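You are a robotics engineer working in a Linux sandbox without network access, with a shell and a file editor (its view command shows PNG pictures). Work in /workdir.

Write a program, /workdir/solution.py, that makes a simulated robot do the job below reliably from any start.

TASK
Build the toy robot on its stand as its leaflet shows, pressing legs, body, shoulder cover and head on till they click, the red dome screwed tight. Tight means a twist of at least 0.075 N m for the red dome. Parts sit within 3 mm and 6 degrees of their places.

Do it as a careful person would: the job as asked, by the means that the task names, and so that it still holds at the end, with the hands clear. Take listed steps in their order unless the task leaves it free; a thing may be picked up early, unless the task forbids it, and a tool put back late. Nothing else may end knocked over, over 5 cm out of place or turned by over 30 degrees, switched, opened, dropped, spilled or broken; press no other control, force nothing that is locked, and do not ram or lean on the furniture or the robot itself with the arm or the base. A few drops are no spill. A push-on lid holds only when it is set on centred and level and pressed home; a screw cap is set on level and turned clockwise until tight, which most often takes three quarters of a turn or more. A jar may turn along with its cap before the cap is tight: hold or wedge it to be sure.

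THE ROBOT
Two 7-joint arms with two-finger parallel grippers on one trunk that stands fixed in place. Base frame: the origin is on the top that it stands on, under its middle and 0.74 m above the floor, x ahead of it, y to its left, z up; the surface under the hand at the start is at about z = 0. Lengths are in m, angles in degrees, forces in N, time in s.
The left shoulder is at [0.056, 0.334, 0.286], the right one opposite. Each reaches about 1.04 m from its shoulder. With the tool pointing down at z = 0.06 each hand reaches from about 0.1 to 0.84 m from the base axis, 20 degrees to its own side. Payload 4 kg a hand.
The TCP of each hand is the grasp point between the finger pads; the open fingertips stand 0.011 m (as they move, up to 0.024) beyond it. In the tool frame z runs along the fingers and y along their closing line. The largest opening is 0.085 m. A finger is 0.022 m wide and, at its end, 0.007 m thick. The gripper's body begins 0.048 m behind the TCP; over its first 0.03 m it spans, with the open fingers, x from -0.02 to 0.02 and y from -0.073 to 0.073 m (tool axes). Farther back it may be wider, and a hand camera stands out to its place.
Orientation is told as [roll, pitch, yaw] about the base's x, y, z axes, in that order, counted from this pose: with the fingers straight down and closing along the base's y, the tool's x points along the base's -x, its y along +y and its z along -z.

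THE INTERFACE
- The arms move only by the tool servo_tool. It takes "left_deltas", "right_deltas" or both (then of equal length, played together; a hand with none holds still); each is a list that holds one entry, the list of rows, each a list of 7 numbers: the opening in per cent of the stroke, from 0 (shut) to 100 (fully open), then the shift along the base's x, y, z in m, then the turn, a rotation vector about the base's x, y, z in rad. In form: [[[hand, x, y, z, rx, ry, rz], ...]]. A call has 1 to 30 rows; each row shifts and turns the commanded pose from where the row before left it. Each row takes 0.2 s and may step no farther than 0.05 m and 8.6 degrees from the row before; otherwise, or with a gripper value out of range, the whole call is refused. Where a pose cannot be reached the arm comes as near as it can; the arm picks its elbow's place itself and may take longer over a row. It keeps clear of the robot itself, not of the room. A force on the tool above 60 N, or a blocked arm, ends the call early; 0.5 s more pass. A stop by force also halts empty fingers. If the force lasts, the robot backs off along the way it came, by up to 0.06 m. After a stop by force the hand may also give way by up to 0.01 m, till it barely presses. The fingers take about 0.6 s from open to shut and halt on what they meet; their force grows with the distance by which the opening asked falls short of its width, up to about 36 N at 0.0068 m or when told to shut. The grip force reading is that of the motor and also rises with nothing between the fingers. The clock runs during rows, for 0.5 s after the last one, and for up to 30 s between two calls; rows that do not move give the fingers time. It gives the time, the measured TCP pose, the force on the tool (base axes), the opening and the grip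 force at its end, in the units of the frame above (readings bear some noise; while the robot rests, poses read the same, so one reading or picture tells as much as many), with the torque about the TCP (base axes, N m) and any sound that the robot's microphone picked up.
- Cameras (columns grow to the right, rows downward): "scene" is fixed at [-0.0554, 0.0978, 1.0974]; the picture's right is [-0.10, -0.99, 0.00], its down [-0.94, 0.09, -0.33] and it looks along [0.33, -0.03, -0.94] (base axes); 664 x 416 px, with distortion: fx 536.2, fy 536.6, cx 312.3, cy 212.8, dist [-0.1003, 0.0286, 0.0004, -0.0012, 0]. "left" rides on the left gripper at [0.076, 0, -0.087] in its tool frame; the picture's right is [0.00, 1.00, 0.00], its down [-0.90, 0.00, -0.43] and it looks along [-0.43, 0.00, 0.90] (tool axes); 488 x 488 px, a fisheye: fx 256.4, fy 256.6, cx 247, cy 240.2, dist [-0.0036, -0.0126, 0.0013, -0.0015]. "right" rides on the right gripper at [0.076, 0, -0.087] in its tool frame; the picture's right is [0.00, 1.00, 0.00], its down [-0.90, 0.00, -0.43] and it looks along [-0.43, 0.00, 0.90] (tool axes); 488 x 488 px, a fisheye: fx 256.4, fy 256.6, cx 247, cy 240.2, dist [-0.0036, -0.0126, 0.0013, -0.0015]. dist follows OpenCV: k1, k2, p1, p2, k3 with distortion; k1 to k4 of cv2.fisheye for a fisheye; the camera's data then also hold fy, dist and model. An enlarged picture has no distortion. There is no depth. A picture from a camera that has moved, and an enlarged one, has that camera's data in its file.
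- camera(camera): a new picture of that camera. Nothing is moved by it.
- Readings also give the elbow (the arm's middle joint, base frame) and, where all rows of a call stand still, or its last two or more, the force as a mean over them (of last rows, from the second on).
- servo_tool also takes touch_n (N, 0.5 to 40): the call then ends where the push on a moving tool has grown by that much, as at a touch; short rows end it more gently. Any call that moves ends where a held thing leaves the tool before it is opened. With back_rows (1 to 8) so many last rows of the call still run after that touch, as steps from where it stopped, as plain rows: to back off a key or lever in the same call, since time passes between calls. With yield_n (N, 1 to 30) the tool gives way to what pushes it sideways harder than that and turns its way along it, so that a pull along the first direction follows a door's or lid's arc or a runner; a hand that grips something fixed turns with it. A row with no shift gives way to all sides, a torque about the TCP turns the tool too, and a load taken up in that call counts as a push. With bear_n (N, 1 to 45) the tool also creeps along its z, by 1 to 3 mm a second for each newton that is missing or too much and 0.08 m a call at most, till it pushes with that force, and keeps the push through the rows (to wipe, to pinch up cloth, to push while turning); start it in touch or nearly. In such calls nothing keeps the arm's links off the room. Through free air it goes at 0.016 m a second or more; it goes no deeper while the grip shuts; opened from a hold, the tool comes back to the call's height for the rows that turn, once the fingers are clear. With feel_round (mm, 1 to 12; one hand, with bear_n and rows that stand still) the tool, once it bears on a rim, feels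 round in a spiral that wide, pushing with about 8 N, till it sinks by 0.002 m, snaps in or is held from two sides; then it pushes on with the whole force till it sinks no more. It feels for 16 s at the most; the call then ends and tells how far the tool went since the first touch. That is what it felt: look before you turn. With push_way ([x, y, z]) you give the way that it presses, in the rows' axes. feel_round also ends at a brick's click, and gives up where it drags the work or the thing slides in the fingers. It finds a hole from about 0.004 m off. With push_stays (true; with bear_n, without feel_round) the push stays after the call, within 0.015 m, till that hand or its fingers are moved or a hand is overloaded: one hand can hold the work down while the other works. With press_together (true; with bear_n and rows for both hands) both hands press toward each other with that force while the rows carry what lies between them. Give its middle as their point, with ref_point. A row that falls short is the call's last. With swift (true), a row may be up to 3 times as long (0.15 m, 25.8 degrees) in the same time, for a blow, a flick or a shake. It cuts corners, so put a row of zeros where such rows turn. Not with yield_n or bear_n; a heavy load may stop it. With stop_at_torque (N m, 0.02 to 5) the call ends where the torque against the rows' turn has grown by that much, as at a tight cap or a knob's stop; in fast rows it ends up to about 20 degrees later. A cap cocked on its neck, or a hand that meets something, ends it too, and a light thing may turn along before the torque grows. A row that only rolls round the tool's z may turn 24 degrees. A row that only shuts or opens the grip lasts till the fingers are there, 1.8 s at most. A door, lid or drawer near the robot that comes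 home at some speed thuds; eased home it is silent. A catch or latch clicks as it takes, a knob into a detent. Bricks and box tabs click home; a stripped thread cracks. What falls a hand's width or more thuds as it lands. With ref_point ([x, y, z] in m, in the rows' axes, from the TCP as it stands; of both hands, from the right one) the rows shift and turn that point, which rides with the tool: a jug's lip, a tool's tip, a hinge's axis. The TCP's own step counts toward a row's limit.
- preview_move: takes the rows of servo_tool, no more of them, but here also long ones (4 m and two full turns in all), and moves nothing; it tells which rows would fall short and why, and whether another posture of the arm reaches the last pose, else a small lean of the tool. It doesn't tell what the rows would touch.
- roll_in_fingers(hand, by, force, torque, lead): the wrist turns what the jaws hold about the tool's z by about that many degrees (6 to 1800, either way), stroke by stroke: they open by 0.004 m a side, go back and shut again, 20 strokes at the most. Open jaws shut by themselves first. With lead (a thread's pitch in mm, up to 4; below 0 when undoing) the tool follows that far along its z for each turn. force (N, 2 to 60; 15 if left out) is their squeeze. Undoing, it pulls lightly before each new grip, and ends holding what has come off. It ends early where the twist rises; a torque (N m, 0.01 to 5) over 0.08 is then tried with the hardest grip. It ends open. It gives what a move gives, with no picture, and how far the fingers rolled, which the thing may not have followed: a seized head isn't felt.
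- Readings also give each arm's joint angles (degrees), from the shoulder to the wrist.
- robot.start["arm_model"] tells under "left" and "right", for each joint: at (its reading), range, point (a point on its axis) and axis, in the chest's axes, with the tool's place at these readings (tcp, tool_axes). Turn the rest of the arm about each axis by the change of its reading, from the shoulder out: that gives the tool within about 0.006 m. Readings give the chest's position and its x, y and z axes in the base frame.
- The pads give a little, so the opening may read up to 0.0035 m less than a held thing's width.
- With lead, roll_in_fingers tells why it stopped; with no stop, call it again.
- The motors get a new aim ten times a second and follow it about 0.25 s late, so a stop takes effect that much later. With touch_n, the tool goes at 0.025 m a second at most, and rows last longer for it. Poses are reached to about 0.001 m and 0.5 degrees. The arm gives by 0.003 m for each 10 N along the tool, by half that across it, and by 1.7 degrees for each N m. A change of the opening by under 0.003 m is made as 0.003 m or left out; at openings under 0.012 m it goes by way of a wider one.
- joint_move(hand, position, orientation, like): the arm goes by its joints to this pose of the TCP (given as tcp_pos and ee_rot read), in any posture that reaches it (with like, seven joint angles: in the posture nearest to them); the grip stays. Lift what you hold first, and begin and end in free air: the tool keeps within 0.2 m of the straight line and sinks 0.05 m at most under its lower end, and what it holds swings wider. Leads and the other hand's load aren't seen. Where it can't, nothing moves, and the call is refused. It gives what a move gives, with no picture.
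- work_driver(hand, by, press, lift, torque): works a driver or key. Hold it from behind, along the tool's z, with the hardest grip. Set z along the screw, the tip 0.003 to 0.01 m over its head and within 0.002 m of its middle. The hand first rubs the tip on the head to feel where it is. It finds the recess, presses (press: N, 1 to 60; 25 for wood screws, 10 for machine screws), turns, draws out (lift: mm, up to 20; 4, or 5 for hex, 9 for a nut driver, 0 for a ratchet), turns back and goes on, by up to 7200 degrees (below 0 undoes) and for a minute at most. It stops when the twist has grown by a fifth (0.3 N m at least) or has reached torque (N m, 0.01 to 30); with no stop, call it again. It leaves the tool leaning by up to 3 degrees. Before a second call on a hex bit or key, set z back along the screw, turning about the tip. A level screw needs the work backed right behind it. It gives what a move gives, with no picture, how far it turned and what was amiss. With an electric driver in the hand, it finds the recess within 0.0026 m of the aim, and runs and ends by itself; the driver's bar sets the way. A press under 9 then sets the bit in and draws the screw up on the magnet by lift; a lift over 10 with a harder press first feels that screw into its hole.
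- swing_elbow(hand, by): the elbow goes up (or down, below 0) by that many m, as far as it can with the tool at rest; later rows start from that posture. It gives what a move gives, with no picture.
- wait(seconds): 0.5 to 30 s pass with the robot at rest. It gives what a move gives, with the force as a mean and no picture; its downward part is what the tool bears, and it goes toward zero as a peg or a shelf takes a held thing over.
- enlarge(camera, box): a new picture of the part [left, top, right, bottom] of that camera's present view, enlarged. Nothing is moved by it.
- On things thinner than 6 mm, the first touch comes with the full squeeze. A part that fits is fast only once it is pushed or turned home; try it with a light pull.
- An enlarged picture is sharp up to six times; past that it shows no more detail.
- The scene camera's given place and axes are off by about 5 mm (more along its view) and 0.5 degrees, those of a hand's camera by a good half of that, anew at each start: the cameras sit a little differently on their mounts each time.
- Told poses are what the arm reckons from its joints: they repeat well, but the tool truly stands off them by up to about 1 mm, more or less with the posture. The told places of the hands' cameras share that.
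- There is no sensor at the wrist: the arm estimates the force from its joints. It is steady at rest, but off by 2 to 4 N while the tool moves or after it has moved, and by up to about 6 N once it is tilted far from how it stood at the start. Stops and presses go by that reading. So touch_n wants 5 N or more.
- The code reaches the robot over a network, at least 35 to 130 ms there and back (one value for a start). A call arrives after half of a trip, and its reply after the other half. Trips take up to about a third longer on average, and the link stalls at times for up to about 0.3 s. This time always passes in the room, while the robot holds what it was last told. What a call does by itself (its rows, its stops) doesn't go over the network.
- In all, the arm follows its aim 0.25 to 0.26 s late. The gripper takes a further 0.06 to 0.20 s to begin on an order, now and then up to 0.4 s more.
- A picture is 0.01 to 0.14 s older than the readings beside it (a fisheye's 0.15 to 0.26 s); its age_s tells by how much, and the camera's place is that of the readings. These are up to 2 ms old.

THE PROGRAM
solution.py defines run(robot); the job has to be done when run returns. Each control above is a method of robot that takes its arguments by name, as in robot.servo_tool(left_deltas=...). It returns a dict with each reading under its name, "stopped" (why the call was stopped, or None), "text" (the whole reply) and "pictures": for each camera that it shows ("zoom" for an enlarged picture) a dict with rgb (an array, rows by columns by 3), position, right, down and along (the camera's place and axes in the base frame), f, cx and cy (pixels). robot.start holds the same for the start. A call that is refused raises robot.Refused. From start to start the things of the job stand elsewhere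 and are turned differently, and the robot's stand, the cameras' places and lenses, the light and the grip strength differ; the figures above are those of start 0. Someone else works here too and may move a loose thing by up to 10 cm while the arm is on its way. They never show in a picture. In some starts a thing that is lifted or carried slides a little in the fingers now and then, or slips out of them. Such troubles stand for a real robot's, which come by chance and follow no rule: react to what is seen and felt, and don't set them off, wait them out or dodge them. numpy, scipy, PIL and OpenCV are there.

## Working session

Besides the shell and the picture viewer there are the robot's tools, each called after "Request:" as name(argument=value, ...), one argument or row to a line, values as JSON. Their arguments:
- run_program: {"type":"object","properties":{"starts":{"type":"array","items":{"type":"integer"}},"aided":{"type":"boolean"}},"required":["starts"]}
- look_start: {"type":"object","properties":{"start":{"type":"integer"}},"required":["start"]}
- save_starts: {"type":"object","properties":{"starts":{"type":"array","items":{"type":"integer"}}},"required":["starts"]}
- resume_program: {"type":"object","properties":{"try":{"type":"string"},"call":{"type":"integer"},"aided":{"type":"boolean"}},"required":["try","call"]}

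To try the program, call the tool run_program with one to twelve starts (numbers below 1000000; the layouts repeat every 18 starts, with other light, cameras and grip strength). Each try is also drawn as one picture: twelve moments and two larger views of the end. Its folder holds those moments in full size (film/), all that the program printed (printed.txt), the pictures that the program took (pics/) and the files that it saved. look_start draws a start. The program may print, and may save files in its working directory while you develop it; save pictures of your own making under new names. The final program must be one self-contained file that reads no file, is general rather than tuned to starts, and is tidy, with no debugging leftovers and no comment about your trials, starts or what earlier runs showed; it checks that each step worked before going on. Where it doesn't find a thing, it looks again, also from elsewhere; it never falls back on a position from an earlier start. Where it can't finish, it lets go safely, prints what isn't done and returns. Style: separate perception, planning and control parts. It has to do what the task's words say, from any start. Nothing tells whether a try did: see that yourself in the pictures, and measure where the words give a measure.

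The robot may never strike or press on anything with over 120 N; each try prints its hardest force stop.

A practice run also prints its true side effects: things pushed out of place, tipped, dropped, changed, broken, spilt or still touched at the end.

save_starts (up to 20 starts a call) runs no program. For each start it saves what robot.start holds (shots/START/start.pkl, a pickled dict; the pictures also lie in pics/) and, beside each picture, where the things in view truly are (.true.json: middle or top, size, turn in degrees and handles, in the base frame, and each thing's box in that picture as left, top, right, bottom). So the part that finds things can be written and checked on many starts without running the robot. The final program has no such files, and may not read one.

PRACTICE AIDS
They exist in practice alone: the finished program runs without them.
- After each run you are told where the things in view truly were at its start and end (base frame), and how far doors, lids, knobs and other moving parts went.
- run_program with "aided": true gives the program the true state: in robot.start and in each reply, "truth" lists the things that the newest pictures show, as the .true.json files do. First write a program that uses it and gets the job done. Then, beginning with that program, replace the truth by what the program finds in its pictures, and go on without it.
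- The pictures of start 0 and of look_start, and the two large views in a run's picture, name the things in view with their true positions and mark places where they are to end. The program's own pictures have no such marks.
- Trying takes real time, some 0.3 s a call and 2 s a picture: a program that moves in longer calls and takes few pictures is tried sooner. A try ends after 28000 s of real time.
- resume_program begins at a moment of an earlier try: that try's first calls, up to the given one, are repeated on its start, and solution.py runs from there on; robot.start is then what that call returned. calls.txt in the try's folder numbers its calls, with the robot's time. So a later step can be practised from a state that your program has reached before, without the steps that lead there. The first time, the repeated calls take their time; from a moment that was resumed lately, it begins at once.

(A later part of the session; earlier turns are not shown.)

Request:
run_program(
  starts=[201,202,203,204,205,206,207,208,209],
  aided=true,
)

```text
start 201: the program ran to its end; ended at 3039 s after 1977 calls; force stops 0; side effects: none; picture: runs/038_start201/film.png
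truly, at the start (base frame, m): robot stand middle [0.231, 0.547, 0.009], turned -19.0 degrees; robot foot middle [0.246, 0.667, 0.021], turned 4.0 degrees; robot foot middle [0.195, 0.811, 0.018], turned -66.0 degrees; robot hip block middle [0.406, 0.668, 0.023], turned 75.0 degrees; green battery middle [0.464, 0.838, 0.025], turned -10.0 degrees; green battery middle [0.187, 0.742, 0.025], turned -101.0 degrees; robot chest panel middle [0.166, 0.887, 0.009], turned 28.0 degrees; robot arm middle [0.343, 0.258, 0.02], turned 99.0 degrees; robot arm middle [0.435, 0.434, 0.017], turned -126.0 degrees; robot collar middle [0.465, 0.178, 0.005], turned -98.0 degrees; robot antenna middle [0.41, 0.375, 0.037], turned -90.0 degrees; robot antenna middle [0.375, 0.305, 0.037], turned -90.0 degrees; robot leg middle [0.301, 0.797, 0.02], turned 23.0 degrees; robot leg middle [0.367, 0.753, 0.02], turned 53.0 degrees; robot body middle [0.459, 0.932, 0.033], turned 41.0 degrees; robot shoulder cover middle [0.246, 0.413, 0.03], turned -136.0 degrees
truly, at the end (base frame, m): robot stand middle [0.231, 0.547, 0.009], turned -19.0 degrees; robot foot middle [0.207, 0.555, 0.024], turned -19.0 degrees; robot foot middle [0.254, 0.539, 0.024], turned -19.0 degrees; robot hip block middle [0.233, 0.555, 0.09], turned 160.0 degrees; green battery middle [0.219, 0.568, 0.145], turned 84.0 degrees; green battery middle [0.252, 0.556, 0.145], turned 173.0 degrees; robot chest panel middle [0.221, 0.522, 0.129], turned -19.0 degrees; robot arm middle [0.284, 0.537, 0.117], turned -19.0 degrees; robot arm middle [0.109, 0.679, 0.016], turned 29.0 degrees; robot collar middle [0.465, 0.178, 0.005], turned -98.0 degrees; robot antenna middle [0.406, 0.391, 0.037], turned -88.0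 degrees; robot antenna middle [0.374, 0.319, 0.037], turned -87.0 degrees; robot leg middle [0.257, 0.546, 0.056], turned 71.0 degrees; robot leg middle [0.209, 0.563, 0.056], turned 162.0 degrees; robot body middle [0.232, 0.552, 0.129], turned -19.0 degrees; robot shoulder cover middle [0.233, 0.555, 0.177], turned -19.0 degrees
Setback: the arm slid in the fingers
Setback: the arm slipped out of the fingers
Setback: the post board is not where it should be
Setback: the post board is not where it should be
Setback: the post board is not where it should be
Setback: the post board is not where it should be
Setback: the arm slipped out of the fingers
Setback: the post board is not where it should be
Setback: the arm slid in the fingers
Setback: the post board is not where it should be
Given up: the arm could not be fitted
Not done: arm, collar, head, dome, antenna
END cpu 295 foot(-0,-0,0 t0 y0) foot(-1,-0,0 t0 y0) leg(-0,-0,0 t0 y0) leg(-1,-0,0 t0 y1) hip(-1,0,-0 t0 y-1) body(-1,0,0 t0 y0) battery(-1,1,-0 t0) battery(-1,0,-0 t0) panel(-1,-0,0 t2 y0) cover(-1,0,-0 t0 y0) arm(-2,-0,0 t3 y0) arm(-103,77,-101 t88 y-42) collar(341,-281,-176 t0) antenna(195,-99,-203 t0) antenna(188,-177,-203 t0)

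start 202: the program ran to its end; ended at 3698 s after 2375 calls; force stops 0; side effects: none; picture: runs/038_start202/film.png
truly, at the start (base frame, m): robot stand middle [0.253, 0.053, 0.009], turned -107.0 degrees; robot foot middle [0.265, 0.192, 0.021], turned -135.0 degrees; robot foot middle [0.19, 0.258, 0.017], turned 44.0 degrees; robot hip block middle [0.417, 0.152, 0.021], turned -143.0 degrees; green battery middle [0.457, 0.307, 0.025], turned -47.0 degrees; green battery middle [0.31, 0.262, 0.034], turned -1.0 degrees; robot chest panel middle [0.168, 0.458, 0.009], turned 112.0 degrees; robot arm middle [0.204, -0.191, 0.017], turned -46.0 degrees; robot arm middle [0.44, -0.3, 0.017], turned -75.0 degrees; robot collar middle [0.435, -0.207, 0.014], turned 146.0 degrees; robot antenna middle [0.41, -0.125, 0.037], turned -90.0 degrees; robot antenna middle [0.375, -0.195, 0.037], turned -90.0 degrees; robot leg middle [0.407, 0.221, 0.02], turned 117.0 degrees; robot leg middle [0.288, 0.316, 0.02], turned -169.0 degrees; robot body middle [0.371, 0.318, 0.037], turned -9.0 degrees; robot shoulder cover middle [0.153, -0.109, 0.021], turned -66.0 degrees
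truly, at the end (base frame, m): robot stand middle [0.253, 0.053, 0.009], turned -107.0 degrees; robot foot middle [0.246, 0.03, 0.024], turned -107.0 degrees; robot foot middle [0.261, 0.078, 0.024], turned -106.0 degrees; robot hip block middle [0.26, 0.052, 0.09], turned -107.0 degrees; green battery middle [0.262, 0.033, 0.145], turned -43.0 degrees; green battery middle [0.271, 0.066, 0.145], turned -90.0 degrees; robot chest panel middle [0.227, 0.061, 0.129], turned -107.0 degrees; robot arm middle [0.245, 0.0, 0.117], turned -106.0 degrees; robot arm middle [0.276, 0.103, 0.117], turned 73.0 degrees; robot collar middle [0.26, 0.052, 0.181], turned -14.0 degrees; robot antenna middle [0.266, 0.072, 0.24], turned 34.0 degrees; robot antenna middle [0.254, 0.031, 0.24], turned -95.0 degrees; robot leg middle [0.253, 0.027, 0.056], turned -107.0 degrees; robot leg middle [0.268, 0.075, 0.056], turned -106.0 degrees; robot body middle [0.257, 0.053, 0.129], turned -107.0 degrees; robot shoulder cover middle [0.26, 0.052, 0.177], turned -107.0 degrees
Setback: the panel does not go in
Setback: the panel slipped out of the fingers
Setback: no panel was found that can be gripped
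Setback: the collar slipped out of the fingers
END cpu 330 foot(-1,0,0 t0 y0) foot(-1,0,0 t0 y1) leg(-0,-0,0 t0 y0) leg(-0,-0,0 t0 y1) hip(-1,-1,-0 t0 y0) body(-1,-1,0 t0 y0) battery(-1,-1,-0 t0) battery(-0,-2,-0 t0) panel(-0,-1,0 t2 y0) cover(-1,-1,-0 t0 y0) arm(-2,-0,0 t3 y1) arm(1,-1,0 t3 y0) collar(-1,-1,-0 t0) antenna(-0,-1,-0 t0) antenna(-1,-1,-0 t0)

start 203: the program ran to its end; ended at 2691 s after 1681 calls; force stops 0; side effects: none; picture: runs/038_start203/film.png
truly, at the start (base frame, m): robot stand middle [0.221, 0.546, 0.009], turned 50.0 degrees; robot foot middle [0.142, 0.704, 0.012], turned -9.0 degrees; robot foot middle [0.216, 0.769, 0.021], turned 141.0 degrees; robot hip block middle [0.41, 0.657, 0.022], turned -120.0 degrees; green battery middle [0.275, 0.793, 0.034], turned 154.0 degrees; green battery middle [0.356, 0.694, 0.034], turned 100.0 degrees; robot chest panel middle [0.185, 0.847, 0.009], turned 6.0 degrees; robot arm middle [0.413, 0.197, 0.02], turned -59.0 degrees; robot arm middle [0.4, 0.482, 0.016], turned -20.0 degrees; robot collar middle [0.384, 0.444, 0.011], turned 166.0 degrees; robot antenna middle [0.41, 0.375, 0.037], turned -90.0 degrees; robot antenna middle [0.375, 0.305, 0.037], turned -90.0 degrees; robot leg middle [0.32, 0.667, 0.02], turned -107.0 degrees; robot leg middle [0.406, 0.948, 0.014], turned 48.0 degrees; robot body middle [0.445, 0.847, 0.033], turned 153.0 degrees; robot shoulder cover middle [0.296, 0.396, 0.03], turned -2.0 degrees
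truly, at the end (base frame, m): robot stand middle [0.154, 0.57, 0.009], turned 47.0 degrees; robot foot middle [0.137, 0.552, 0.024], turned 47.0 degrees; robot foot middle [0.171, 0.588, 0.024], turned 47.0 degrees; robot hip block middle [0.148, 0.575, 0.09], turned -132.0 degrees; green battery middle [0.154, 0.594, 0.145], turned -129.0 degrees; green battery middle [0.131, 0.567, 0.145], turned -26.0 degrees; robot chest panel middle [0.174, 0.552, 0.129], turned 48.0 degrees; robot arm middle [0.112, 0.535, 0.117], turned -132.0 degrees; robot arm middle [0.184, 0.616, 0.117], turned 49.0 degrees; robot collar middle [0.147, 0.576, 0.181], turned -77.0 degrees; robot antenna middle [0.162, 0.591, 0.24], turned -76.0 degrees; robot antenna middle [0.133, 0.559, 0.24], turned 42.0 degrees; robot leg middle [0.165, 0.593, 0.056], turned 136.0 degrees; robot leg middle [0.131, 0.557, 0.056], turned 137.0 degrees; robot body middle [0.15, 0.573, 0.129], turned 48.0 degrees; robot shoulder cover middle [0.148, 0.575, 0.177], turned 48.0 degrees
Setback: the stand is not where it should be
END cpu 241 foot(0,0,0 t0 y0) foot(-0,-0,0 t0 y0) leg(-1,-0,0 t0 y-1) leg(-0,-0,0 t0 y0) hip(-0,-0,-0 t0 y1) body(-1,-0,0 t0 y1) battery(0,1,-0 t0) battery(-0,-0,-0 t0) panel(0,-0,0 t2 y1) cover(-0,-0,-0 t0 y1) arm(1,-1,0 t3 y1) arm(-1,1,0 t2 y2) collar(-0,1,-0 t0) antenna(-1,0,-0 t1) antenna(-1,-0,-0 t1)

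start 204: the program ran to its end; ended at 2597 s after 1652 calls; force stops 0; side effects: none; picture: runs/038_start204/film.png
truly, at the start (base frame, m): robot stand middle [0.213, 0.104, 0.009], turned 158.0 degrees; robot foot middle [0.151, 0.232, 0.021], turned 32.0 degrees; robot foot middle [0.187, 0.304, 0.021], turned -89.0 degrees; robot hip block middle [0.348, 0.31, 0.023], turned -17.0 degrees; green battery middle [0.254, 0.368, 0.034], turned -40.0 degrees; green battery middle [0.252, 0.236, 0.034], turned 145.0 degrees; robot chest panel middle [0.21, 0.457, 0.019], turned 82.0 degrees; robot arm middle [0.26, -0.262, 0.018], turned -127.0 degrees; robot arm middle [0.373, -0.145, 0.018], turned -48.0 degrees; robot collar middle [0.147, -0.125, 0.01], turned 165.0 degrees; robot antenna middle [0.36, -0.075, 0.037], turned -90.0 degrees; robot antenna middle [0.325, -0.145, 0.037], turned -90.0 degrees; robot leg middle [0.34, 0.237, 0.02], turned 139.0 degrees; robot leg middle [0.213, 0.348, 0.02], turned -51.0 degrees; robot body middle [0.356, 0.421, 0.037], turned -32.0 degrees; robot shoulder cover middle [0.178, -0.041, 0.03], turned -67.0 degrees
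truly, at the end (base frame, m): robot stand middle [0.213, 0.104, 0.009], turned 158.0 degrees; robot foot middle [0.237, 0.094, 0.024], turned 158.0 degrees; robot foot middle [0.19, 0.114, 0.024], turned 158.0 degrees; robot hip block middle [0.211, 0.096, 0.09], turned -22.0 degrees; green battery middle [0.225, 0.083, 0.145], turned 111.0 degrees; green battery middle [0.192, 0.096, 0.145], turned -92.0 degrees; robot chest panel middle [0.224, 0.128, 0.129], turned 158.0 degrees; robot arm middle [0.161, 0.116, 0.117], turned 158.0 degrees; robot arm middle [0.261, 0.076, 0.117], turned -22.0 degrees; robot collar middle [0.211, 0.096, 0.181], turned -152.0 degrees; robot antenna middle [0.23, 0.088, 0.24], turned 166.0 degrees; robot antenna middle [0.191, 0.104, 0.24], turned -177.0 degrees; robot leg middle [0.187, 0.106, 0.056], turned -21.0 degrees; robot leg middle [0.234, 0.087, 0.056], turned -112.0 degrees; robot body middle [0.212, 0.099, 0.129], turned 158.0 degrees; robot shoulder cover middle [0.211, 0.096, 0.177], turned 158.0 degrees
END cpu 232 foot(-1,0,0 t0 y0) foot(0,-1,0 t0 y0) leg(-0,-0,0 t0 y1) leg(-1,-0,0 t0 y0) hip(-1,0,0 t0 y0) body(-1,0,0 t0 y0) battery(-1,-0,0 t0) battery(-1,0,0 t0) panel(-1,0,0 t2 y0) cover(-1,0,0 t0 y0) arm(-2,0,0 t3 y0) arm(0,-0,0 t3 y0) collar(-1,0,0 t0) antenna(-0,0,0 t0) antenna(-1,0,0 t0)

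start 205: the program ran to its end; ended at 2362 s after 1501 calls; force stops 0; side effects: none; picture: runs/038_start205/film.png
truly, at the start (base frame, m): robot stand middle [0.235, 0.5, 0.009], turned -90.0 degrees; robot foot middle [0.2, 0.645, 0.021], turned -90.0 degrees; robot foot middle [0.2, 0.705, 0.021], turned -90.0 degrees; robot hip block middle [0.365, 0.651, 0.023], turned -6.0 degrees; green battery middle [0.203, 0.769, 0.034], turned -162.0 degrees; green battery middle [0.32, 0.781, 0.034], turned -23.0 degrees; robot chest panel middle [0.126, 0.774, 0.009], turned -40.0 degrees; robot arm middle [0.308, 0.308, 0.023], turned -6.0 degrees; robot arm middle [0.374, 0.251, 0.02], turned -167.0 degrees; robot collar middle [0.331, 0.391, 0.012], turned 13.0 degrees; robot antenna middle [0.36, 0.325, 0.037], turned -90.0 degrees; robot antenna middle [0.325, 0.255, 0.037], turned -90.0 degrees; robot leg middle [0.293, 0.6, 0.021], turned 71.0 degrees; robot leg middle [0.362, 0.727, 0.02], turned -36.0 degrees; robot body middle [0.359, 0.878, 0.035], turned -21.0 degrees; robot shoulder cover middle [0.184, 0.364, 0.03], turned 29.0 degrees
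truly, at the end (base frame, m): robot stand middle [0.235, 0.5, 0.009], turned -90.0 degrees; robot foot middle [0.235, 0.525, 0.024], turned -89.0 degrees; robot foot middle [0.235, 0.475, 0.024], turned -90.0 degrees; robot hip block middle [0.242, 0.5, 0.09], turned 91.0 degrees; green battery middle [0.25, 0.482, 0.145], turned 156.0 degrees; green battery middle [0.249, 0.518, 0.145], turned 103.0 degrees; robot chest panel middle [0.208, 0.499, 0.129], turned -89.0 degrees; robot arm middle [0.244, 0.446, 0.117], turned -89.0 degrees; robot arm middle [0.241, 0.554, 0.117], turned 91.0 degrees; robot collar middle [0.242, 0.5, 0.181], turned 146.0 degrees; robot antenna middle [0.243, 0.478, 0.24], turned 144.0 degrees; robot antenna middle [0.242, 0.521, 0.24], turned 16.0 degrees; robot leg middle [0.243, 0.525, 0.056], turned 91.0 degrees; robot leg middle [0.243, 0.475, 0.056], turned 90.0 degrees; robot body middle [0.239, 0.5, 0.129], turned -89.0 degrees; robot shoulder cover middle [0.242, 0.5, 0.177], turned -88.0 degrees
Setback: there is no way to the cover
Setback: there is no way to the cover
END cpu 230 foot(0,0,0 t0 y1) foot(0,0,0 t0 y0) leg(0,0,0 t0 y1) leg(0,0,0 t0 y0) hip(-0,-1,-0 t0 y1) body(-0,-1,0 t0 y1) battery(1,-0,-0 t0) battery(-1,-1,-0 t0) panel(1,-1,0 t2 y1) cover(-0,-1,-0 t0 y2) arm(-1,1,0 t3 y1) arm(1,-2,0 t3 y1) collar(-0,-1,-0 t0) antenna(0,-0,-0 t0) antenna(1,-1,-0 t0)

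start 206: the program ran to its end; ended at 2945 s after 1943 calls; force stops 0; side effects: none; picture: runs/038_start206/film.png
truly, at the start (base frame, m): robot stand middle [0.286, 0.49, 0.009], turned 11.0 degrees; robot foot middle [0.065, 0.651, 0.012], turned -44.0 degrees; robot foot middle [0.163, 0.711, 0.021], turned -46.0 degrees; robot hip block middle [0.395, 0.648, 0.022], turned 45.0 degrees; green battery middle [0.402, 0.812, 0.025], turned -29.0 degrees; green battery middle [0.36, 0.72, 0.034], turned -161.0 degrees; robot chest panel middle [0.119, 0.841, 0.009], turned -84.0 degrees; robot arm middle [0.321, 0.185, 0.02], turned 148.0 degrees; robot arm middle [0.264, 0.222, 0.02], turned -82.0 degrees; robot collar middle [0.389, 0.258, 0.014], turned -137.0 degrees; robot antenna middle [0.36, 0.326, 0.037], turned -89.0 degrees; robot antenna middle [0.327, 0.255, 0.037], turned -89.0 degrees; robot leg middle [0.31, 0.603, 0.014], turned -90.0 degrees; robot leg middle [0.263, 0.735, 0.02], turned 40.0 degrees; robot body middle [0.331, 0.846, 0.037], turned 120.0 degrees; robot shoulder cover middle [0.139, 0.501, 0.021], turned -110.0 degrees
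truly, at the end (base frame, m): robot stand middle [0.287, 0.49, 0.009], turned 11.0 degrees; robot foot middle [0.262, 0.485, 0.024], turned 11.0 degrees; robot foot middle [0.311, 0.495, 0.024], turned 11.0 degrees; robot hip block middle [0.285, 0.498, 0.09], turned -168.0 degrees; green battery middle [0.267, 0.502, 0.145], turned -29.0 degrees; green battery middle [0.3, 0.509, 0.145], turned -44.0 degrees; robot chest panel middle [0.293, 0.465, 0.129], turned 12.0 degrees; robot arm middle [0.232, 0.487, 0.117], turned -168.0 degrees; robot arm middle [0.338, 0.51, 0.117], turned 12.0 degrees; robot collar middle [0.285, 0.499, 0.181], turned 27.0 degrees; robot antenna middle [0.262, 0.495, 0.24], turned 33.0 degrees; robot antenna middle [0.305, 0.503, 0.241], turned -84.0 degrees; robot leg middle [0.309, 0.503, 0.056], turned 101.0 degrees; robot leg middle [0.26, 0.493, 0.056], turned 101.0 degrees; robot body middle [0.286, 0.496, 0.129], turned 12.0 degrees; robot shoulder cover middle [0.285, 0.498, 0.177], turned 12.0 degrees
Setback: the leg is no longer where it was
END cpu 294 foot(-0,-0,-0 t0 y0) foot(-0,0,-0 t0 y0) leg(-1,1,-0 t0 y0) leg(-1,0,-0 t0 y0) hip(-0,0,-0 t0 y1) body(0,1,-0 t0 y1) battery(0,1,-0 t0) battery(-1,1,-0 t0) panel(1,1,-0 t2 y1) cover(-0,0,-0 t0 y1) arm(1,-0,-0 t3 y1) arm(-1,2,-0 t3 y1) collar(-0,1,-0 t0) antenna(-2,2,-0 t1) antenna(-2,1,1 t1)

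start 207: the program ran to its end; ended at 2935 s after 1788 calls; force stops 0; side effects: none; picture: runs/038_start207/film.png
truly, at the start (base frame, m): robot stand middle [0.271, 0.066, 0.009], turned -84.0 degrees; robot foot middle [0.187, 0.196, 0.017], turned -97.0 degrees; robot foot middle [0.25, 0.255, 0.021], turned -90.0 degrees; robot hip block middle [0.455, 0.192, 0.021], turned 146.0 degrees; green battery middle [0.194, 0.246, 0.025], turned 18.0 degrees; green battery middle [0.385, 0.149, 0.025], turned 179.0 degrees; robot chest panel middle [0.222, 0.328, 0.018], turned -168.0 degrees; robot arm middle [0.364, -0.27, 0.02], turned 169.0 degrees; robot arm middle [0.298, -0.271, 0.02], turned 146.0 degrees; robot collar middle [0.201, -0.234, 0.011], turned -178.0 degrees; robot antenna middle [0.41, -0.125, 0.037], turned -90.0 degrees; robot antenna middle [0.375, -0.195, 0.037], turned -90.0 degrees; robot leg middle [0.433, 0.343, 0.02], turned 26.0 degrees; robot leg middle [0.457, 0.279, 0.011], turned -113.0 degrees; robot body middle [0.367, 0.435, 0.034], turned -27.0 degrees; robot shoulder cover middle [0.236, -0.102, 0.03], turned -8.0 degrees
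truly, at the end (base frame, m): robot stand middle [0.271, 0.066, 0.009], turned -84.0 degrees; robot foot middle [0.269, 0.091, 0.024], turned -85.0 degrees; robot foot middle [0.273, 0.041, 0.024], turned -84.0 degrees; robot hip block middle [0.279, 0.066, 0.09], turned -84.0 degrees; green battery middle [0.288, 0.05, 0.145], turned -178.0 degrees; green battery middle [0.284, 0.085, 0.145], turned 128.0 degrees; robot chest panel middle [0.244, 0.062, 0.129], turned -83.0 degrees; robot arm middle [0.285, 0.013, 0.117], turned -83.0 degrees; robot arm middle [0.272, 0.12, 0.117], turned 97.0 degrees; robot collar middle [0.279, 0.066, 0.181], turned 146.0 degrees; robot antenna middle [0.281, 0.045, 0.24], turned -110.0 degrees; robot antenna middle [0.277, 0.088, 0.24], turned -21.0 degrees; robot leg middle [0.277, 0.092, 0.056], turned 5.0 degrees; robot leg middle [0.281, 0.042, 0.056], turned 5.0 degrees; robot body middle [0.276, 0.066, 0.129], turned -83.0 degrees; robot shoulder cover middle [0.279, 0.066, 0.177], turned -84.0 degrees
Setback: the panel slipped out of the fingers
Setback: the cover slipped out of the fingers
Setback: the arm slipped out of the fingers
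Setback: the arm slid in the fingers
END cpu 268 foot(-0,1,0 t0 y-1) foot(0,-1,0 t0 y0) leg(-0,1,0 t0 y-1) leg(-0,-1,0 t0 y-1) hip(1,-0,-0 t0 y0) body(1,-0,0 t0 y1) battery(0,0,-0 t0) battery(-0,-0,-0 t0) panel(1,-1,0 t2 y1) cover(1,-0,-0 t0 y0) arm(-1,0,0 t2 y1) arm(2,-1,0 t3 y1) collar(1,-0,-0 t0) antenna(0,-0,-0 t0) antenna(0,0,-0 t0)

start 208: the program ran to its end; ended at 1440 s after 1080 calls; force stops 0; side effects: none; picture: runs/038_start208/film.png
truly, at the start (base frame, m): robot stand middle [0.292, 0.04, 0.009], turned -96.0 degrees; robot foot middle [0.201, 0.149, 0.017], turned 79.0 degrees; robot foot middle [0.214, 0.259, 0.021], turned 118.0 degrees; robot hip block middle [0.363, 0.237, 0.023], turned -101.0 degrees; green battery middle [0.319, 0.316, 0.034], turned 67.0 degrees; green battery middle [0.47, 0.389, 0.007], turned 86.0 degrees; robot chest panel middle [0.172, 0.364, 0.009], turned 128.0 degrees; robot arm middle [0.295, -0.194, 0.02], turned 43.0 degrees; robot arm middle [0.382, -0.321, 0.018], turned 25.0 degrees; robot collar middle [0.449, -0.216, 0.012], turned -20.0 degrees; robot antenna middle [0.414, -0.127, 0.037], turned -90.0 degrees; robot antenna middle [0.379, -0.197, 0.037], turned -90.0 degrees; robot leg middle [0.31, 0.215, 0.02], turned -5.0 degrees; robot leg middle [0.448, 0.232, 0.011], turned 18.0 degrees; robot body middle [0.393, 0.345, 0.044], turned -93.0 degrees; robot shoulder cover middle [0.165, -0.085, 0.021], turned 129.0 degrees
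truly, at the end (base frame, m): robot stand middle [0.389, 0.053, 0.009], turned -100.0 degrees; robot foot middle [0.201, 0.149, 0.017], turned 79.0 degrees; robot foot middle [0.434, 0.079, 0.03], turned -151.0 degrees; robot hip block middle [0.363, 0.237, 0.023], turned -101.0 degrees; green battery middle [0.319, 0.316, 0.034], turned 67.0 degrees; green battery middle [0.47, 0.389, 0.007], turned 86.0 degrees; robot chest panel middle [0.172, 0.364, 0.009], turned 128.0 degrees; robot arm middle [0.295, -0.194, 0.02], turned 43.0 degrees; robot arm middle [0.382, -0.321, 0.018], turned 25.0 degrees; robot collar middle [0.449, -0.216, 0.012], turned -20.0 degrees; robot antenna middle [0.414, -0.127, 0.037], turned -90.0 degrees; robot antenna middle [0.379, -0.197, 0.037], turned -90.0 degrees; robot leg middle [0.31, 0.215, 0.02], turned -4.0 degrees; robot leg middle [0.448, 0.232, 0.011], turned 78.0 degrees; robot body middle [0.393, 0.345, 0.044], turned -93.0 degrees; robot shoulder cover middle [0.165, -0.085, 0.021], turned 129.0 degrees
Setback: the stand is not where it should be
Setback: the stand was not found
Setback: the stand was not found
Setback: the stand was not found
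Setback: the stand was not found
Given up: the foot could not be fitted
Not done: foot, leg, hip, body, battery, panel, cover, arm, collar, head, dome, antenna
END cpu 133 foot(-37,-202,-7 t23 y-1) foot(-8,40,6 t0 y39) leg(-121,-114,-36 t90 y6) leg(-162,19,-45 t90 y-2) hip(-177,-66,-67 t0 y-1) body(-288,-52,-85 t0 y7) battery(-229,-130,-111 t0) battery(-327,6,-138 t90) panel(-269,-241,-120 t90 y-42) cover(175,-205,-156 t0 y-41) arm(204,-58,-97 t92 y-37) arm(314,50,-99 t99 y35) collar(254,98,-169 t26) antenna(151,48,-203 t0) antenna(226,26,-203 t0)

start 209: the program ran to its end; ended at 2743 s after 1703 calls; force stops 0; side effects: none; picture: runs/038_start209/film.png
truly, at the start (base frame, m): robot stand middle [0.329, 0.543, 0.009], turned 12.0 degrees; robot foot middle [0.259, 0.655, 0.019], turned -126.0 degrees; robot foot middle [0.189, 0.759, 0.017], turned 73.0 degrees; robot hip block middle [0.458, 0.677, 0.02], turned 176.0 degrees; green battery middle [0.302, 0.758, 0.034], turned -94.0 degrees; green battery middle [0.477, 0.796, 0.007], turned -90.0 degrees; robot chest panel middle [0.161, 0.88, 0.009], turned 116.0 degrees; robot arm middle [0.342, 0.175, 0.017], turned -9.0 degrees; robot arm middle [0.387, 0.461, 0.011], turned -88.0 degrees; robot collar middle [0.214, 0.307, 0.014], turned 67.0 degrees; robot antenna middle [0.41, 0.375, 0.037], turned -90.0 degrees; robot antenna middle [0.375, 0.305, 0.037], turned -90.0 degrees; robot leg middle [0.345, 0.643, 0.011], turned -84.0 degrees; robot leg middle [0.267, 0.816, 0.02], turned 20.0 degrees; robot body middle [0.429, 0.934, 0.033], turned 40.0 degrees; robot shoulder cover middle [0.25, 0.385, 0.03], turned -90.0 degrees
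truly, at the end (base frame, m): robot stand middle [0.329, 0.544, 0.009], turned 12.0 degrees; robot foot middle [0.354, 0.548, 0.024], turned 12.0 degrees; robot foot middle [0.305, 0.539, 0.024], turned 12.0 degrees; robot hip block middle [0.328, 0.551, 0.09], turned 11.0 degrees; green battery middle [0.31, 0.555, 0.145], turned 31.0 degrees; green battery middle [0.344, 0.562, 0.145], turned -118.0 degrees; robot chest panel middle [0.336, 0.517, 0.129], turned 11.0 degrees; robot arm middle [0.381, 0.562, 0.117], turned 12.0 degrees; robot arm middle [0.275, 0.541, 0.117], turned -169.0 degrees; robot collar middle [0.329, 0.552, 0.181], turned 139.0 degrees; robot antenna middle [0.308, 0.548, 0.24], turned 22.0 degrees; robot antenna middle [0.35, 0.556, 0.24], turned -124.0 degrees; robot leg middle [0.303, 0.546, 0.056], turned -169.0 degrees; robot leg middle [0.352, 0.556, 0.056], turned 101.0 degrees; robot body middle [0.329, 0.548, 0.129], turned 11.0 degrees; robot shoulder cover middle [0.328, 0.551, 0.177], turned 11.0 degrees
Setback: the fingers did not get a proper hold of the battery
END cpu 251 foot(0,-1,0 t0 y0) foot(0,0,0 t0 y0) leg(-0,-1,0 t0 y-1) leg(-0,-1,0 t0 y-1) hip(0,-1,0 t0 y-1) body(1,-1,0 t0 y-1) battery(1,-0,0 t0) battery(1,-1,0 t0) panel(1,-1,0 t2 y-1) cover(0,-1,0 t0 y-1) arm(-1,-1,0 t2 y0) arm(2,0,0 t3 y-1) collar(2,-0,0 t0) antenna(2,0,0 t1) antenna(1,-1,0 t1)
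```

```bash
cd /workdir/dev; cat ../runs/038_start208/log.txt | cut -c1-250 | tail -70; grep ===== ../runs/038_start20[1-9]/log.txt | awk '{print $1, $(NF-2)}' | sort -k2 -n | tail -3
```

```text
[106 166s] leaflet 1 [(array([0.51, 0.06, 0.01]), np.float64(0.43376090622669466))]
[130 205s] survey 2 post:100 slot:100 stan:4 body:64 cove:59 hip:64 foot:61 foot:64 pane:62 coll:58 ante:48 ante:49 head:54 arm:57 arm:54 dome:56 batt:53 batt:53 leg:61 leg:70 leaf:43 [ 0.95  1.46 -1.58  0.2   0.06  0.07] [-2.85  0.67 -3.74  0.12 -0.
[130 205s] ===== foot cpu 43 rss 399 now 298
[141 235s] examine foot 3 2 [ 0.32 -0.12 -1.13] [-0.18  0.91  0.61] share 0.63 truth-est [-0.98 -0.93  0.21] tilt 0 yaw 118.0
[153 252s] take foot 4 3 [-0.24  0.13  0.35] [ 0.08  0.39 -0.56] share 0.67 truth-est [-0.73 -1.06 -0.14] tilt 0 yaw 118.0 right tilt 0 w 32
[158 259s] gripped 0.032 0.032 [ 0.29  0.09 -0.27] [ 0.17  0.09 -0.28]
[160 260s] hold foot 5 [-0.16 -0.22 -0.08] [0.   0.   0.01] share 0.70 truth-est [ 0.03 -0.97 -0.21] tilt 0 yaw 118.0
[162 264s] placing stand [297.92  63.72  12.  ] drop 0 tilt 0
[164 266s] follow 159 0.99 []
[164 266s] hold foot 6 [0.17 0.22 0.13] [0.   0.01 0.  ] share 0.99 truth-est [-0.03 -0.99 -0.  ] tilt 1 yaw 82.0
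[172 272s] host stand 7 2 [ 0.76 -0.17 -0.84] [ 0.13  0.4  -1.29] share 0.04 truth-est [93.9  14.2   0.84] tilt 0 yaw -100.0
[175 287s] placing table [434.1   79.46   0.  ] drop 0 tilt 0
[177 288s] follow 159 0.85 []
[177 288s] hold foot 8 [ 0.05 -0.29 -0.02] [-0.34 -0.48 -0.45] share 0.85 truth-est [-0.29 -0.32 -0.23] tilt 1 yaw -150.0
[180 291s] follow 159 0.88 []
[180 291s] hold foot 9 [ 0.07 -0.2   0.02] [-0. -0. -0.] share 0.88 truth-est [-0.73 -1.08  0.21] tilt 0 yaw -151.0
[181 293s] put down [ 0.27  0.39 17.89] [1.2 0.5 3.8]
[183 296s] Setback: the stand is not where it should be
[183 296s] ===== foot cpu 52 rss 399 now 233
[196 313s] examine toy 10 2 [12.81 29.19 -0.  ] [ 0.   0.  -1.5] share 0.12
[211 346s] search toy 11 2 [121.98 -75.9   -0.  ] [-0.   -0.   97.12] share 0.13
[289 437s] search toy 12 12 [-229.15 -583.27   -0.  ] [ -0.    0.  -99.5] share 0.00
[373 536s] search toy 13 13 [-52.8  668.45  -0.  ] [-0.   -0.   99.91] share 0.17
[389 558s] examine toy 14 2 [-16.74  16.55  -0.  ] [ 0.   -0.   -0.12] share 0.20
[389 558s] Setback: the stand was not found
[389 558s] ===== foot cpu 71 rss 399 now 238
[404 579s] examine toy 15 2 [11.46 28.88 -0.  ] [-0.   0.  -1.2] share 0.14
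[416 596s] search toy 16 2 [123.18 -75.47  -0.  ] [-0.  -0.  96.8] share 0.13
[506 696s] search toy 17 14 [-137.09  660.07   -0.  ] [-0.   -0.   99.04] share 0.14
[603 828s] search toy 18 15 [162.4 807.   -0. ] [-0.    0.    9.48] share 0.23
[617 842s] examine toy 19 2 [-52.96 -16.85   0.  ] [-0.    0.   -0.07] share 0.21
[617 842s] Setback: the stand was not found
[617 842s] ===== foot cpu 90 rss 399 now 248
[633 864s] examine toy 20 2 [11.63 28.61 -0.  ] [-0.   -0.   -1.21] share 0.13
[645 881s] search toy 21 2 [122.73 -76.02  -0.  ] [ -0.     0.   -83.01] share 0.13
[742 984s] search toy 22 15 [-175.47  657.94   -0.  ] [-0. -0. 99.] share 0.14
[838 1091s] search toy 23 15 [-407.42 -606.25   -0.  ] [   0.      0.   -170.56] share 0.25
[840 1105s] examine toy 24 0 [ 0.  0. -0.] [0. 0. 0.] share 0.00
[840 1105s] Setback: the stand was not found
[840 1105s] ===== foot cpu 111 rss 399 now 233
[854 1125s] examine toy 25 2 [12.53 28.78 -0.  ] [ 0.    0.   -1.29] share 0.14
[869 1158s] search toy 26 2 [129.5  -75.45  -0.  ] [ -0.    -0.   100.03] share 0.12
[965 1280s] search toy 27 15 [158.26 794.41  -0.  ] [-0.    0.    9.58] share 0.17
[979 1296s] examine toy 28 2 [13.73 33.53  0.  ] [  0.     0.   179.94] share 0.20
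[1076 1424s] search toy 29 15 [ -580.56 -1490.38    -0.  ] [-0.   -0.   -0.04] share 0.29
[1078 1438s] examine toy 30 0 [ 0. -0. -0.] [0. 0. 0.] share 0.00
[1078 1438s] Setback: the stand was not found
[1078 1438s] Given up: the foot could not be fitted
[1078 1438s] Not done: foot, leg, hip, body, battery, panel, cover, arm, collar, head, dome, antenna
[1080 1440s] END cpu 133 foot(-37,-202,-7 t23 y-1) foot(-8,40,6 t0 y39) leg(-121,-114,-36 t90 y6) leg(-162,19,-45 t90 y-2) hip(-177,-66,-67 t0 y-1) body(-288,-52,-85 t0 y7) battery(-229,-130,-111 t0) battery(-327,6,-138 t90) panel(-269,-241,-120 t90 
../runs/038_start208/log.txt:[389 399
../runs/038_start208/log.txt:[617 399
../runs/038_start208/log.txt:[840 399
```

```bash
cd /workdir/dev; cat h_build.py
```

```text
# ======================================================================================================================
# Control: taking, putting down and fitting one part
# ======================================================================================================================

TWIST, PRESS, CLICK = 0.12, 14.0, (30.0, 39.0)
SURROUNDINGS = Boxes.spanning((-0.04, 0.04, -0.04, 0.04, -0.02, 0.01)).corners()


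class Astray(Setback):
    """What a part is to be fitted to is not where it should be."""


class Fitter:
    """The handling of single parts; each move is checked by sight or touch."""

    def __init__(self, crew, scout):
        self.crew, self.scout, self.bench = crew, scout, crew.bench

    def grip(self, part, pick):
        """Goes to a part, makes sure that it is still there and closes the fingers on it."""
        hand, width = self.crew.engage(pick.arm.side), grasps_of(part.shape).widths[pick.grasp]
        part.pose = pick.pose
        if not self.crew.travel(hand, pick.posture):
            raise Setback(f'there is no way to the {part.kind}')
        views = self.scout.side_views(hand, [part], part.middle) + [hand.look_at(part.hull)]
        found = refit(part, views, self.bench.others(part), belief(0.001, 0.7))
        hook('take', self, part, found, views, pick, width)
        if found.share < min(0.4, 0.7 * part.share) or apart(part.shape, found.pose, part.pose) > 0.006:
            raise Setback(f'the {part.kind} is no longer where it was')
        part.become(found)
        tool, start, hand.opening = part.pose @ pick.hold, hand.tool, width + PLAY
        if hand.approach(tool, -tool[:3, 2], (0.045, 0.03)) and hand.approach(tool, -tool[:3, 2], (0.015, 0), 0.004, 8):
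            hand.set_opening(0.0)
            off = inverse(tool) @ hand.tool
            note('gripped', hand.width, width, off[:3, 3] / MM, np.degrees(rotvec(off[:3, :3])))
            if max(width - 0.005, 0.0012) < hand.width < width + 0.002:
                hand.hold = pick.hold @ pose(rot(rotvec(off[:3, :3]) * EY), off[:3, 3] * (1 - EY))
                return hand
            hand.set_opening(max(width, hand.width) + PLAY)
        hand.glide(start, 0.012)
        raise Setback(f'the fingers did not get a proper hold of the {part.kind}')

    def take(self, part, pick):
        """Grips a part and notes how it looks in the fingers."""
        hand = self.grip(part, pick)
        hand.load = part
        view = hand.look_at(part.hull)
        hand.imprint = Imprint(part, hand.tool, view, self.bench.others(part))
        hook('hold', self, hand, hand.imprint.first, view)
        hand.holds_at(hand.imprint.first.pose)

    def lift(self, hand):
        if hand.glide(shifted(hand.tool, STANDOFF * EZ), 0.01)['stopped']:
            raise Setback(f'the {hand.load.kind} did not come up')

    def check_hold(self, hand, planned, view=None, least=0.0):
        """Sees whether the load has shifted in the fingers by more than the least, and too far from the plan."""
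        part, view = hand.load, view or hand.look_at(hand.load.hull)
        found = hand.imprint.follow(part.pose, hand.tool, view)
        fresh = Imprint(found, hand.tool, view, self.bench.others(part))
        if found.share > 0.72 and len(fresh) > 1.3 * len(hand.imprint):
            note('reimprint', len(hand.imprint), len(fresh))
            hand.imprint, found = fresh, fresh.first
        hook('hold', self, hand, found, view)
        if apart(part.shape, found.pose, part.pose) > least:
            hand.holds_at(found.pose)
        if apart(part.shape, part.pose, hand.tool @ inverse(planned)) > 0.005:
            raise Setback(f'the {part.kind} slid in the fingers')

    def let_go(self, hand):
        """Opens the fingers a little and draws the hand back."""
        hand.load = None
        hand.set_opening(min(hand.width + PLAY, STROKE))
        tool = hand.tool
        hand.glide(shifted(tool, -STANDOFF * tool[:3, 2]), 0.012)

    def shove(self, part, push):
        """Slides a part along with the shut fingers."""
        hand = self.crew.engage(push.arm.side)
        if not self.crew.travel(hand, push.posture):
            raise Setback(f'there is no way to the {part.kind}')
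        hand.set_opening(0.0)
        back = -push.tool[:3, 2]
        if hand.approach(push.tool, back, (0.03,)) and hand.approach(push.tool, back, (0.01, 0), 0.004, 8):
            hand.approach(push.tool, push.way, (1,), 0.003)
            part.pose = shifted(part.pose, (hand.tool - push.tool)[:3, 3] * (1 - EZ) - 0.004 * unit(push.way))
            hand.glide(shifted(hand.tool, -0.003 * unit(push.way)))
        note('shoved', push.way / MM, (hand.tool - push.tool)[:3, 3] / MM)
        hand.glide(shifted(hand.tool, STANDOFF * back), 0.012)

    def deliver(self, hand, itinerary, pick, aside=False):
        """Brings the load to the best place for it; gives the seat if that was one."""
        part, planned = hand.load, hand.hold
        placing = itinerary.destination(pick._replace(hold=planned, posture=hand.posture), aside)
        if placing is None or not self.crew.travel(hand, placing.posture):
            raise Setback(f'the {part.kind} cannot be put anywhere')
        hook('placing', self, hand, placing)
        hover = hand.tool
        try:
            self.check_hold(hand, planned)
            (self.insert if placing.seat else self.put_down)(hand, placing, planned)
        except Setback as setback:
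            if isinstance(setback, Slip):
                part.pose, part.share = placing.pose, 0.1
            hand.glide(hover if hand.load else shifted(hand.tool, max((hover - hand.tool)[2, 3], 0.0) * EZ), 0.01)
            raise
        return placing.seat

    def put_down(self, hand, placing, planned):
        part = hand.load
        if not hand.approach(placing.pose @ hand.hold, EZ, (0.012,)):
            self.bench.clutter = Boxes.join([self.bench.clutter, part.shape.boxes.at(placing.pose)])
            raise Setback(f'something lies where the {part.kind} was to go')
        self.check_hold(hand, planned)
        if hand.approach(placing.pose @ hand.hold, EZ, (0.006,)):
            hand.approach(placing.pose @ hand.hold, EZ, (-0.002,), 0.001, 5)
        note('put down', (part.pose - placing.pose)[:3, 3] / MM, hand.reading('contact_force'))
        self.let_go(hand)
        part.pose = placing.pose

    def abandon(self, hand):
        """Lowers a load over a free spot, just as it is held, till it touches."""
        part = hand.load
        for spot in self.bench.free_spots(part, 8):
            if self.crew.reach(hand, shifted(hand.tool, spot + 0.1 * EZ - part.middle)):
                break
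        hand.glide(shifted(hand.tool, -part.hull[:, 2].min() * EZ), 0.005, touch_n=5)
        self.let_go(hand)

    def insert(self, hand, placing, planned):
        """Measures the seat, feels the load into it and lets go."""
        part, seat, doubt = hand.load, placing.seat, Doubt()
        for _ in range(3):
            views, hover = self.scout.side_views(hand, seat.hosts, seat.mouths.mean(0)), hand.tool
            self.measure(seat, part, views, belief((0.002, 0.002, 0.001), (1.0, 1.0, 2.0)), 0.003)
            if hand.approach(placing.pose @ hand.hold, EZ, (seat.joint.entry + 0.008,)):
                if self.feel_in(hand, placing, planned, views, doubt):
                    break
            hand.glide(hover, 0.01)
        else:
            raise Astray(f'the {part.kind} does not go in')
        self.leave(hand, placing)

    def leave(self, hand, placing):
        """Lets go of a load that is on its seat; a dome that is held from above is screwed down first."""
        part = hand.load
        if placing.seat.joint.screws and slant(-hand.tool[:3, 2]) < 12:
            self.screw(hand, placing.seat)
            part.fast = True
        self.let_go(hand)
        part.pose = placing.pose

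    def push_on(self, hand, seat):
        """Sets a load straight that has gone some way into its seat; tells whether it then went home."""
        part = hand.load
        placing = Placing(seat, inverse(seat.pose) @ part.shape.likest(seat.pose, part.pose), 0.0)
        home = placing.pose @ hand.hold
        hand.glide(shifted(home, (seat.offset(part)[2] + seat.joint.entry) * EZ), 0.002)
        if self.press_home(hand, home, placing):
            self.leave(hand, placing)
            return True
        self.back_off(hand, seat)
        return False

    def measure(self, seat, part, views, prior, spread):
        """Brings the poses of a seat's hosts up to date, if the views show enough of them."""
        for host in seat.hosts:
            others = self.bench.others(host, part)
            if sum(len(Outline(host.shape, host.pose, view, boxes_of(others))) for view in views) > 20:
                found = refit(host, views, others, prior, spread)
                hook('host', self, host, found, views)
                moved = host.kind not in FURNISHINGS and apart(host.shape, host.pose, found.pose) > 0.005
                if found.share < (0.4 if moved else 0.22):
                    raise Astray(f'the {host.kind} is not where it should be')
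                host.become(found)

    def look_in(self, hand, seat):
        """A view of the load and of its seat."""
        return hand.look_at(np.concatenate([hand.load.hull, seat.mouths.mean(0) + SURROUNDINGS]))

    def feel_in(self, hand, placing, planned, views, doubt):
        """Lowers the load onto its seat, spot after spot while the hosts stay put; tells whether it went home."""
        part, seat, entry = hand.load, placing.seat, placing.seat.joint.entry
        view, others = self.look_in(hand, seat), self.bench.others(*seat.hosts)
        self.check_hold(hand, planned, view)
        self.measure(seat, part, views + [hand.past_load(view)], belief(0.001, 1.0), 0.001)
        doubt.renew(unit(seat.mouths.mean(0) - view.eye))
        shown = showing(seat.hosts, view, others)[0]
        for _ in range(4):
            home, aim = placing.pose @ hand.hold, doubt.likeliest()
            tool = shifted(home, aim)
            if hand.approach(tool, EZ, (entry + 0.008, entry + 0.005)):
                hand.approach(tool, EZ, (entry + 0.0025, placing.drop or -0.003), 0.001, 6)
            landing = (hand.tool - home)[:3, 3]
            note('probe', aim[:2] / MM, landing / MM, 'entry', entry / MM, f'shown {shown:.2f}')
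            if landing[2] < entry - 0.003 and self.press_home(hand, home, placing):
                return True
            doubt.rule_out(aim, landing)
            view = self.back_off(hand, seat)
            stayed = showing(seat.hosts, view, others)[0] >= 0.6 * shown
            hand.glide(shifted(hand.tool, max(entry + 0.008 - (hand.tool - home)[2, 3], 0.0) * EZ), 0.005)
            if not stayed:
                note('host moved')
                break
            self.check_hold(hand, planned, least=0.0008)
        return False

    def back_off(self, hand, seat):
        """Raises the load a little and gives a view of its seat; if the hosts come along, it leaves the load there."""
        part, low, others = hand.load, hand.tool, self.bench.others(*seat.hosts)
        hand.glide(shifted(low, 0.003 * EZ))
        view, tool = self.look_in(hand, seat), hand.tool
        hosts = [refit(host, [view], others, belief(0.003, 2.0), 0.003) for host in seat.hosts]
        hand.glide(shifted(tool, 0.0035 * EZ))
        view = self.look_in(hand, seat)
        risen = [Thing(host.kind, hand.tool @ inverse(tool) @ host.pose) for host in hosts]
        note('backed off', showing(risen, view, others)[1], showing(hosts, view, others)[1])
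        if showing(risen, view, others)[1] > 1.1 * showing(hosts, view, others)[1] + 3:
            hand.glide(low)
            self.let_go(hand)
            raise Astray(f'the {part.kind} is stuck')
        return view

    def press_home(self, hand, home, placing):
        """Presses a load that has entered its seat till it clicks or is down; tells whether it got there."""
        part, joint, level = hand.load, placing.seat.joint, home[2, 3] + placing.drop
        if not joint.clicks:
            return joint.screws or hand.tool[2, 3] < level + 0.001 or hand.press(PRESS)[2, 3] < level + 0.003
        for force in CLICK:
            hand.press(force)
            if part.fast:
                return True
        return False

    def screw(self, hand, seat):
        """Turns the dome down from straight above until the twist has twice shown it to be tight."""
        hand.load, place, tight = None, np.r_[seat.mouths[0, :2], hand.tool[2, 3] - 0.002], 0
        hand.set_opening(hand.width + PLAY)
        for _ in range(6):
            hand.approach(pose(align(hand.tool[:3, 2], -EZ) @ hand.tool[:3, :3], place), EZ, (0.004, 0.002, 0))
            reply = hand.call(hand.robot.roll_in_fingers, hand=hand.side, by=720, force=15, torque=TWIST, lead=1.0)
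            note('screw', (hand.tool[:3, 3] - place) / MM, reply['stopped'], reply.get('fingers rolled'), hand.width)
            hand.opening, tight = hand.width, tight + ('twist' in (reply['stopped'] or ''))
            if tight == 2:
                return
        raise Setback('the dome does not come tight')

    def straighten(self, part, pick, bearing):
        """Turns a seated part to a bearing, past it both ways so that what it sits on comes round, too."""
        hand = self.grip(part, pick)
        level = part.pose
        for degrees in (3.5, -3.5, 0.0):
            R = turn(EZ, bearing + degrees - heading(level[:3, 0]))
            part.pose = pose(R @ level[:3, :3], level[:3, 3])
            hand.glide(part.pose @ hand.hold)
        self.let_go(hand)


# ======================================================================================================================
# Control: the job, step by step
# ======================================================================================================================

class Builder:
    """Works through the leaflet and takes a step up again after a setback."""

    PATIENCE = 16

    def __init__(self, robot):
        self.bench = Bench()
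        self.crew = Crew(robot, self.bench)
        self.scout, self.arms = Scout(self.crew), list(self.crew.arms.values())
        self.fitter, self.fitted = Fitter(self.crew, self.scout), {kind: [] for kind in LEAFLET}
        self.handlings, self.failed, self.doubtful = collections.Counter(), collections.defaultdict(list), False

    def undone(self):
        return [kind for kind in LEAFLET if len(self.fitted[kind]) < COUNTS[kind]]

    def step(self):
        """The kind of part that is next, and how many of them are fitted."""
        kind = (self.undone() or ['stand'])[0]
        return kind, len(self.fitted[kind])

    def postures(self):
        return {side: hand.posture for side, hand in self.crew.hands.items()}

    def build(self):
        if not self.bench.things:
            self.scout.survey()
        self.fitted['stand'] = self.bench.of_kind('stand')
        while self.undone() or self.doubtful:
            kind, _ = step = self.step()
            if self.handlings[step] > self.PATIENCE:
                raise Setback(f'the {kind} could not be fitted')
            hook('step', self, kind)
            self.handlings[step] += 1
            try:
                if self.doubtful:
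                    self.review()
                else:
                    self.advance(kind, self.handlings[step] - 1)
                    self.doubtful = not self.undone()
            except Setback as setback:
                print('Setback:', setback)
                self.doubtful |= isinstance(setback, (Astray, Slip))

    def loose(self, kind):
        """The loose parts of a kind; one that has not been seen yet stands in as lost."""
        if len(self.bench.of_kind(kind)) < COUNTS[kind]:
            self.bench.things.append(Thing(kind, pose(p=(0.3, 0.2, -0.2)), 0.0))
        return [part for part in self.bench.of_kind(kind) if part not in self.fitted[kind]]

    def advance(self, kind, handled):
        """Brings a part of this kind to its seat, or to a place from which it can be gripped better."""
        joint, hemmed = LEAFLET[kind], []
        for part in filter(self.scout.examine, self.loose(kind)):
            seats = [seat for seat in seats_on(kind, joint, self.fitted[joint.host])
                     if not seat.taken(kind, self.bench, part)]
            for seat in seats:
                if (part.fast or not joint.fastens) and seat.holds(part):
                    return self.tick_off(part, seat)
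            caught = [seat for seat in seats if seat.has_caught(part)]
            itinerary = Itinerary(self.bench, self.arms, part, caught or seats,
                                  DEAD_END if caught else REGRASP + handled, self.failed[kind])
            pick = itinerary.pick(part.pose, self.postures(), self.crew.active)
            if pick:
                return self.handle(part, itinerary, pick, seats)
            hemmed.append(itinerary)
        self.failed[kind].clear()
        for itinerary in hemmed:
            push = shove_for(itinerary, self.postures())
            if push:
                return self.fitter.shove(itinerary.part, push)
        self.handlings[self.step()] += 3
        raise Setback(f'no {kind} was found that can be gripped')

    def handle(self, part, itinerary, pick, seats):
        hand = self.crew.hands[pick.arm.side]
        self.bench.things.sort(key=lambda thing: thing is not part)
        self.failed[part.kind].append(pick)
        try:
            self.fitter.take(part, pick)
            seat = pick.placing.seat
            if not (seat in seats and seat.has_caught(part) and self.fitter.push_on(hand, seat)):
                self.fitter.lift(hand)
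                seat = self.fitter.deliver(hand, itinerary, pick)
        finally:
            self.set_aside(hand, itinerary, pick)
        self.failed[part.kind].pop()
        if seat in seats and (part.fast or not seat.joint.fastens):
            views = self.scout.side_views(hand, [part], part.middle) + [hand.look_at(part.hull)]
            if not (self.is_seated(part, views) or part.fast):
                raise Setback(f'the {part.kind} does not sit in its place')
            self.tick_off(part, seat)

    def tick_off(self, part, seat):
        part.pose = part.shape.likest(part.pose, seat.pose)
        self.fitted[part.kind].append(part)
        if part.kind == 'dome':
            self.straighten()

    def set_aside(self, hand, itinerary, pick):
        """Puts down what the hand still holds."""
        for _ in range(3):
            try:
                if hand.load:
                    hand.glide(shifted(hand.tool, 0.015 * EZ), touch_n=10)
                    self.fitter.deliver(hand, itinerary, pick, aside=True)
            except Setback as setback:
                print('Setback:', setback)
        if hand.load:
            self.fitter.abandon(hand)

    def is_seated(self, part, views):
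        found = refit(part, views, self.bench.others(part), belief(0.002, 2.0), 0.004)
        hook('seated', self, part, found, views)
        if found.share < 0.25 or np.linalg.norm(found.middle - part.middle) > 0.004:
            return False
        part.become(found)
        return True

    def straighten(self):
        """Turns the toy, which the dome's twist has taken along as far as its joints have play, to face the front."""
        (head,), seats = self.fitted['head'], seats_on('head', LEAFLET['head'], self.fitted['cover'])
        pick = Itinerary(self.bench, self.arms, head, seats, DEAD_END).pick(head.pose, self.postures(), self.crew.active)
        if pick:
            self.fitter.straighten(head, pick, heading(self.fitted['stand'][0].pose[:3, 0]))

    def review(self):
        """Finds the stand again with what is built on it; a part that has come off it counts as loose again."""
        stand, parts = self.fitted['stand'][0], [part for kind in LEAFLET for part in self.fitted[kind]]
        toy = toy_on(stand, parts)
        if not self.scout.examine(toy, [stand, *parts]):
            self.handlings[self.step()] += 3
            raise Astray('the stand was not found')
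        for thing in [*parts, stand]:
            thing.pose = toy.pose @ inverse(stand.pose) @ thing.pose
        for part in parts:
            joint = LEAFLET[part.kind]
            if not (part.fast or self.fitted.get(joint.keeper)):
                if not self.is_seated(part, self.scout.views_of(part, heading(stand.pose[:3, 1]))):
                    self.fitted[part.kind].remove(part)
        self.doubtful = False

    def finish(self):
        """Takes the hands away and tells what is not done."""
        if self.undone():
            print('Not done:', ', '.join(self.undone()))
        if self.crew.active:
            self.crew.park(self.crew.hands[self.crew.active])


def run(robot):
    builder = Builder(robot)
    for stage in (builder.build, builder.finish):
        try:
            stage()
        except Setback as setback:
            print('Given up:', setback)
    hook('end', builder)
```

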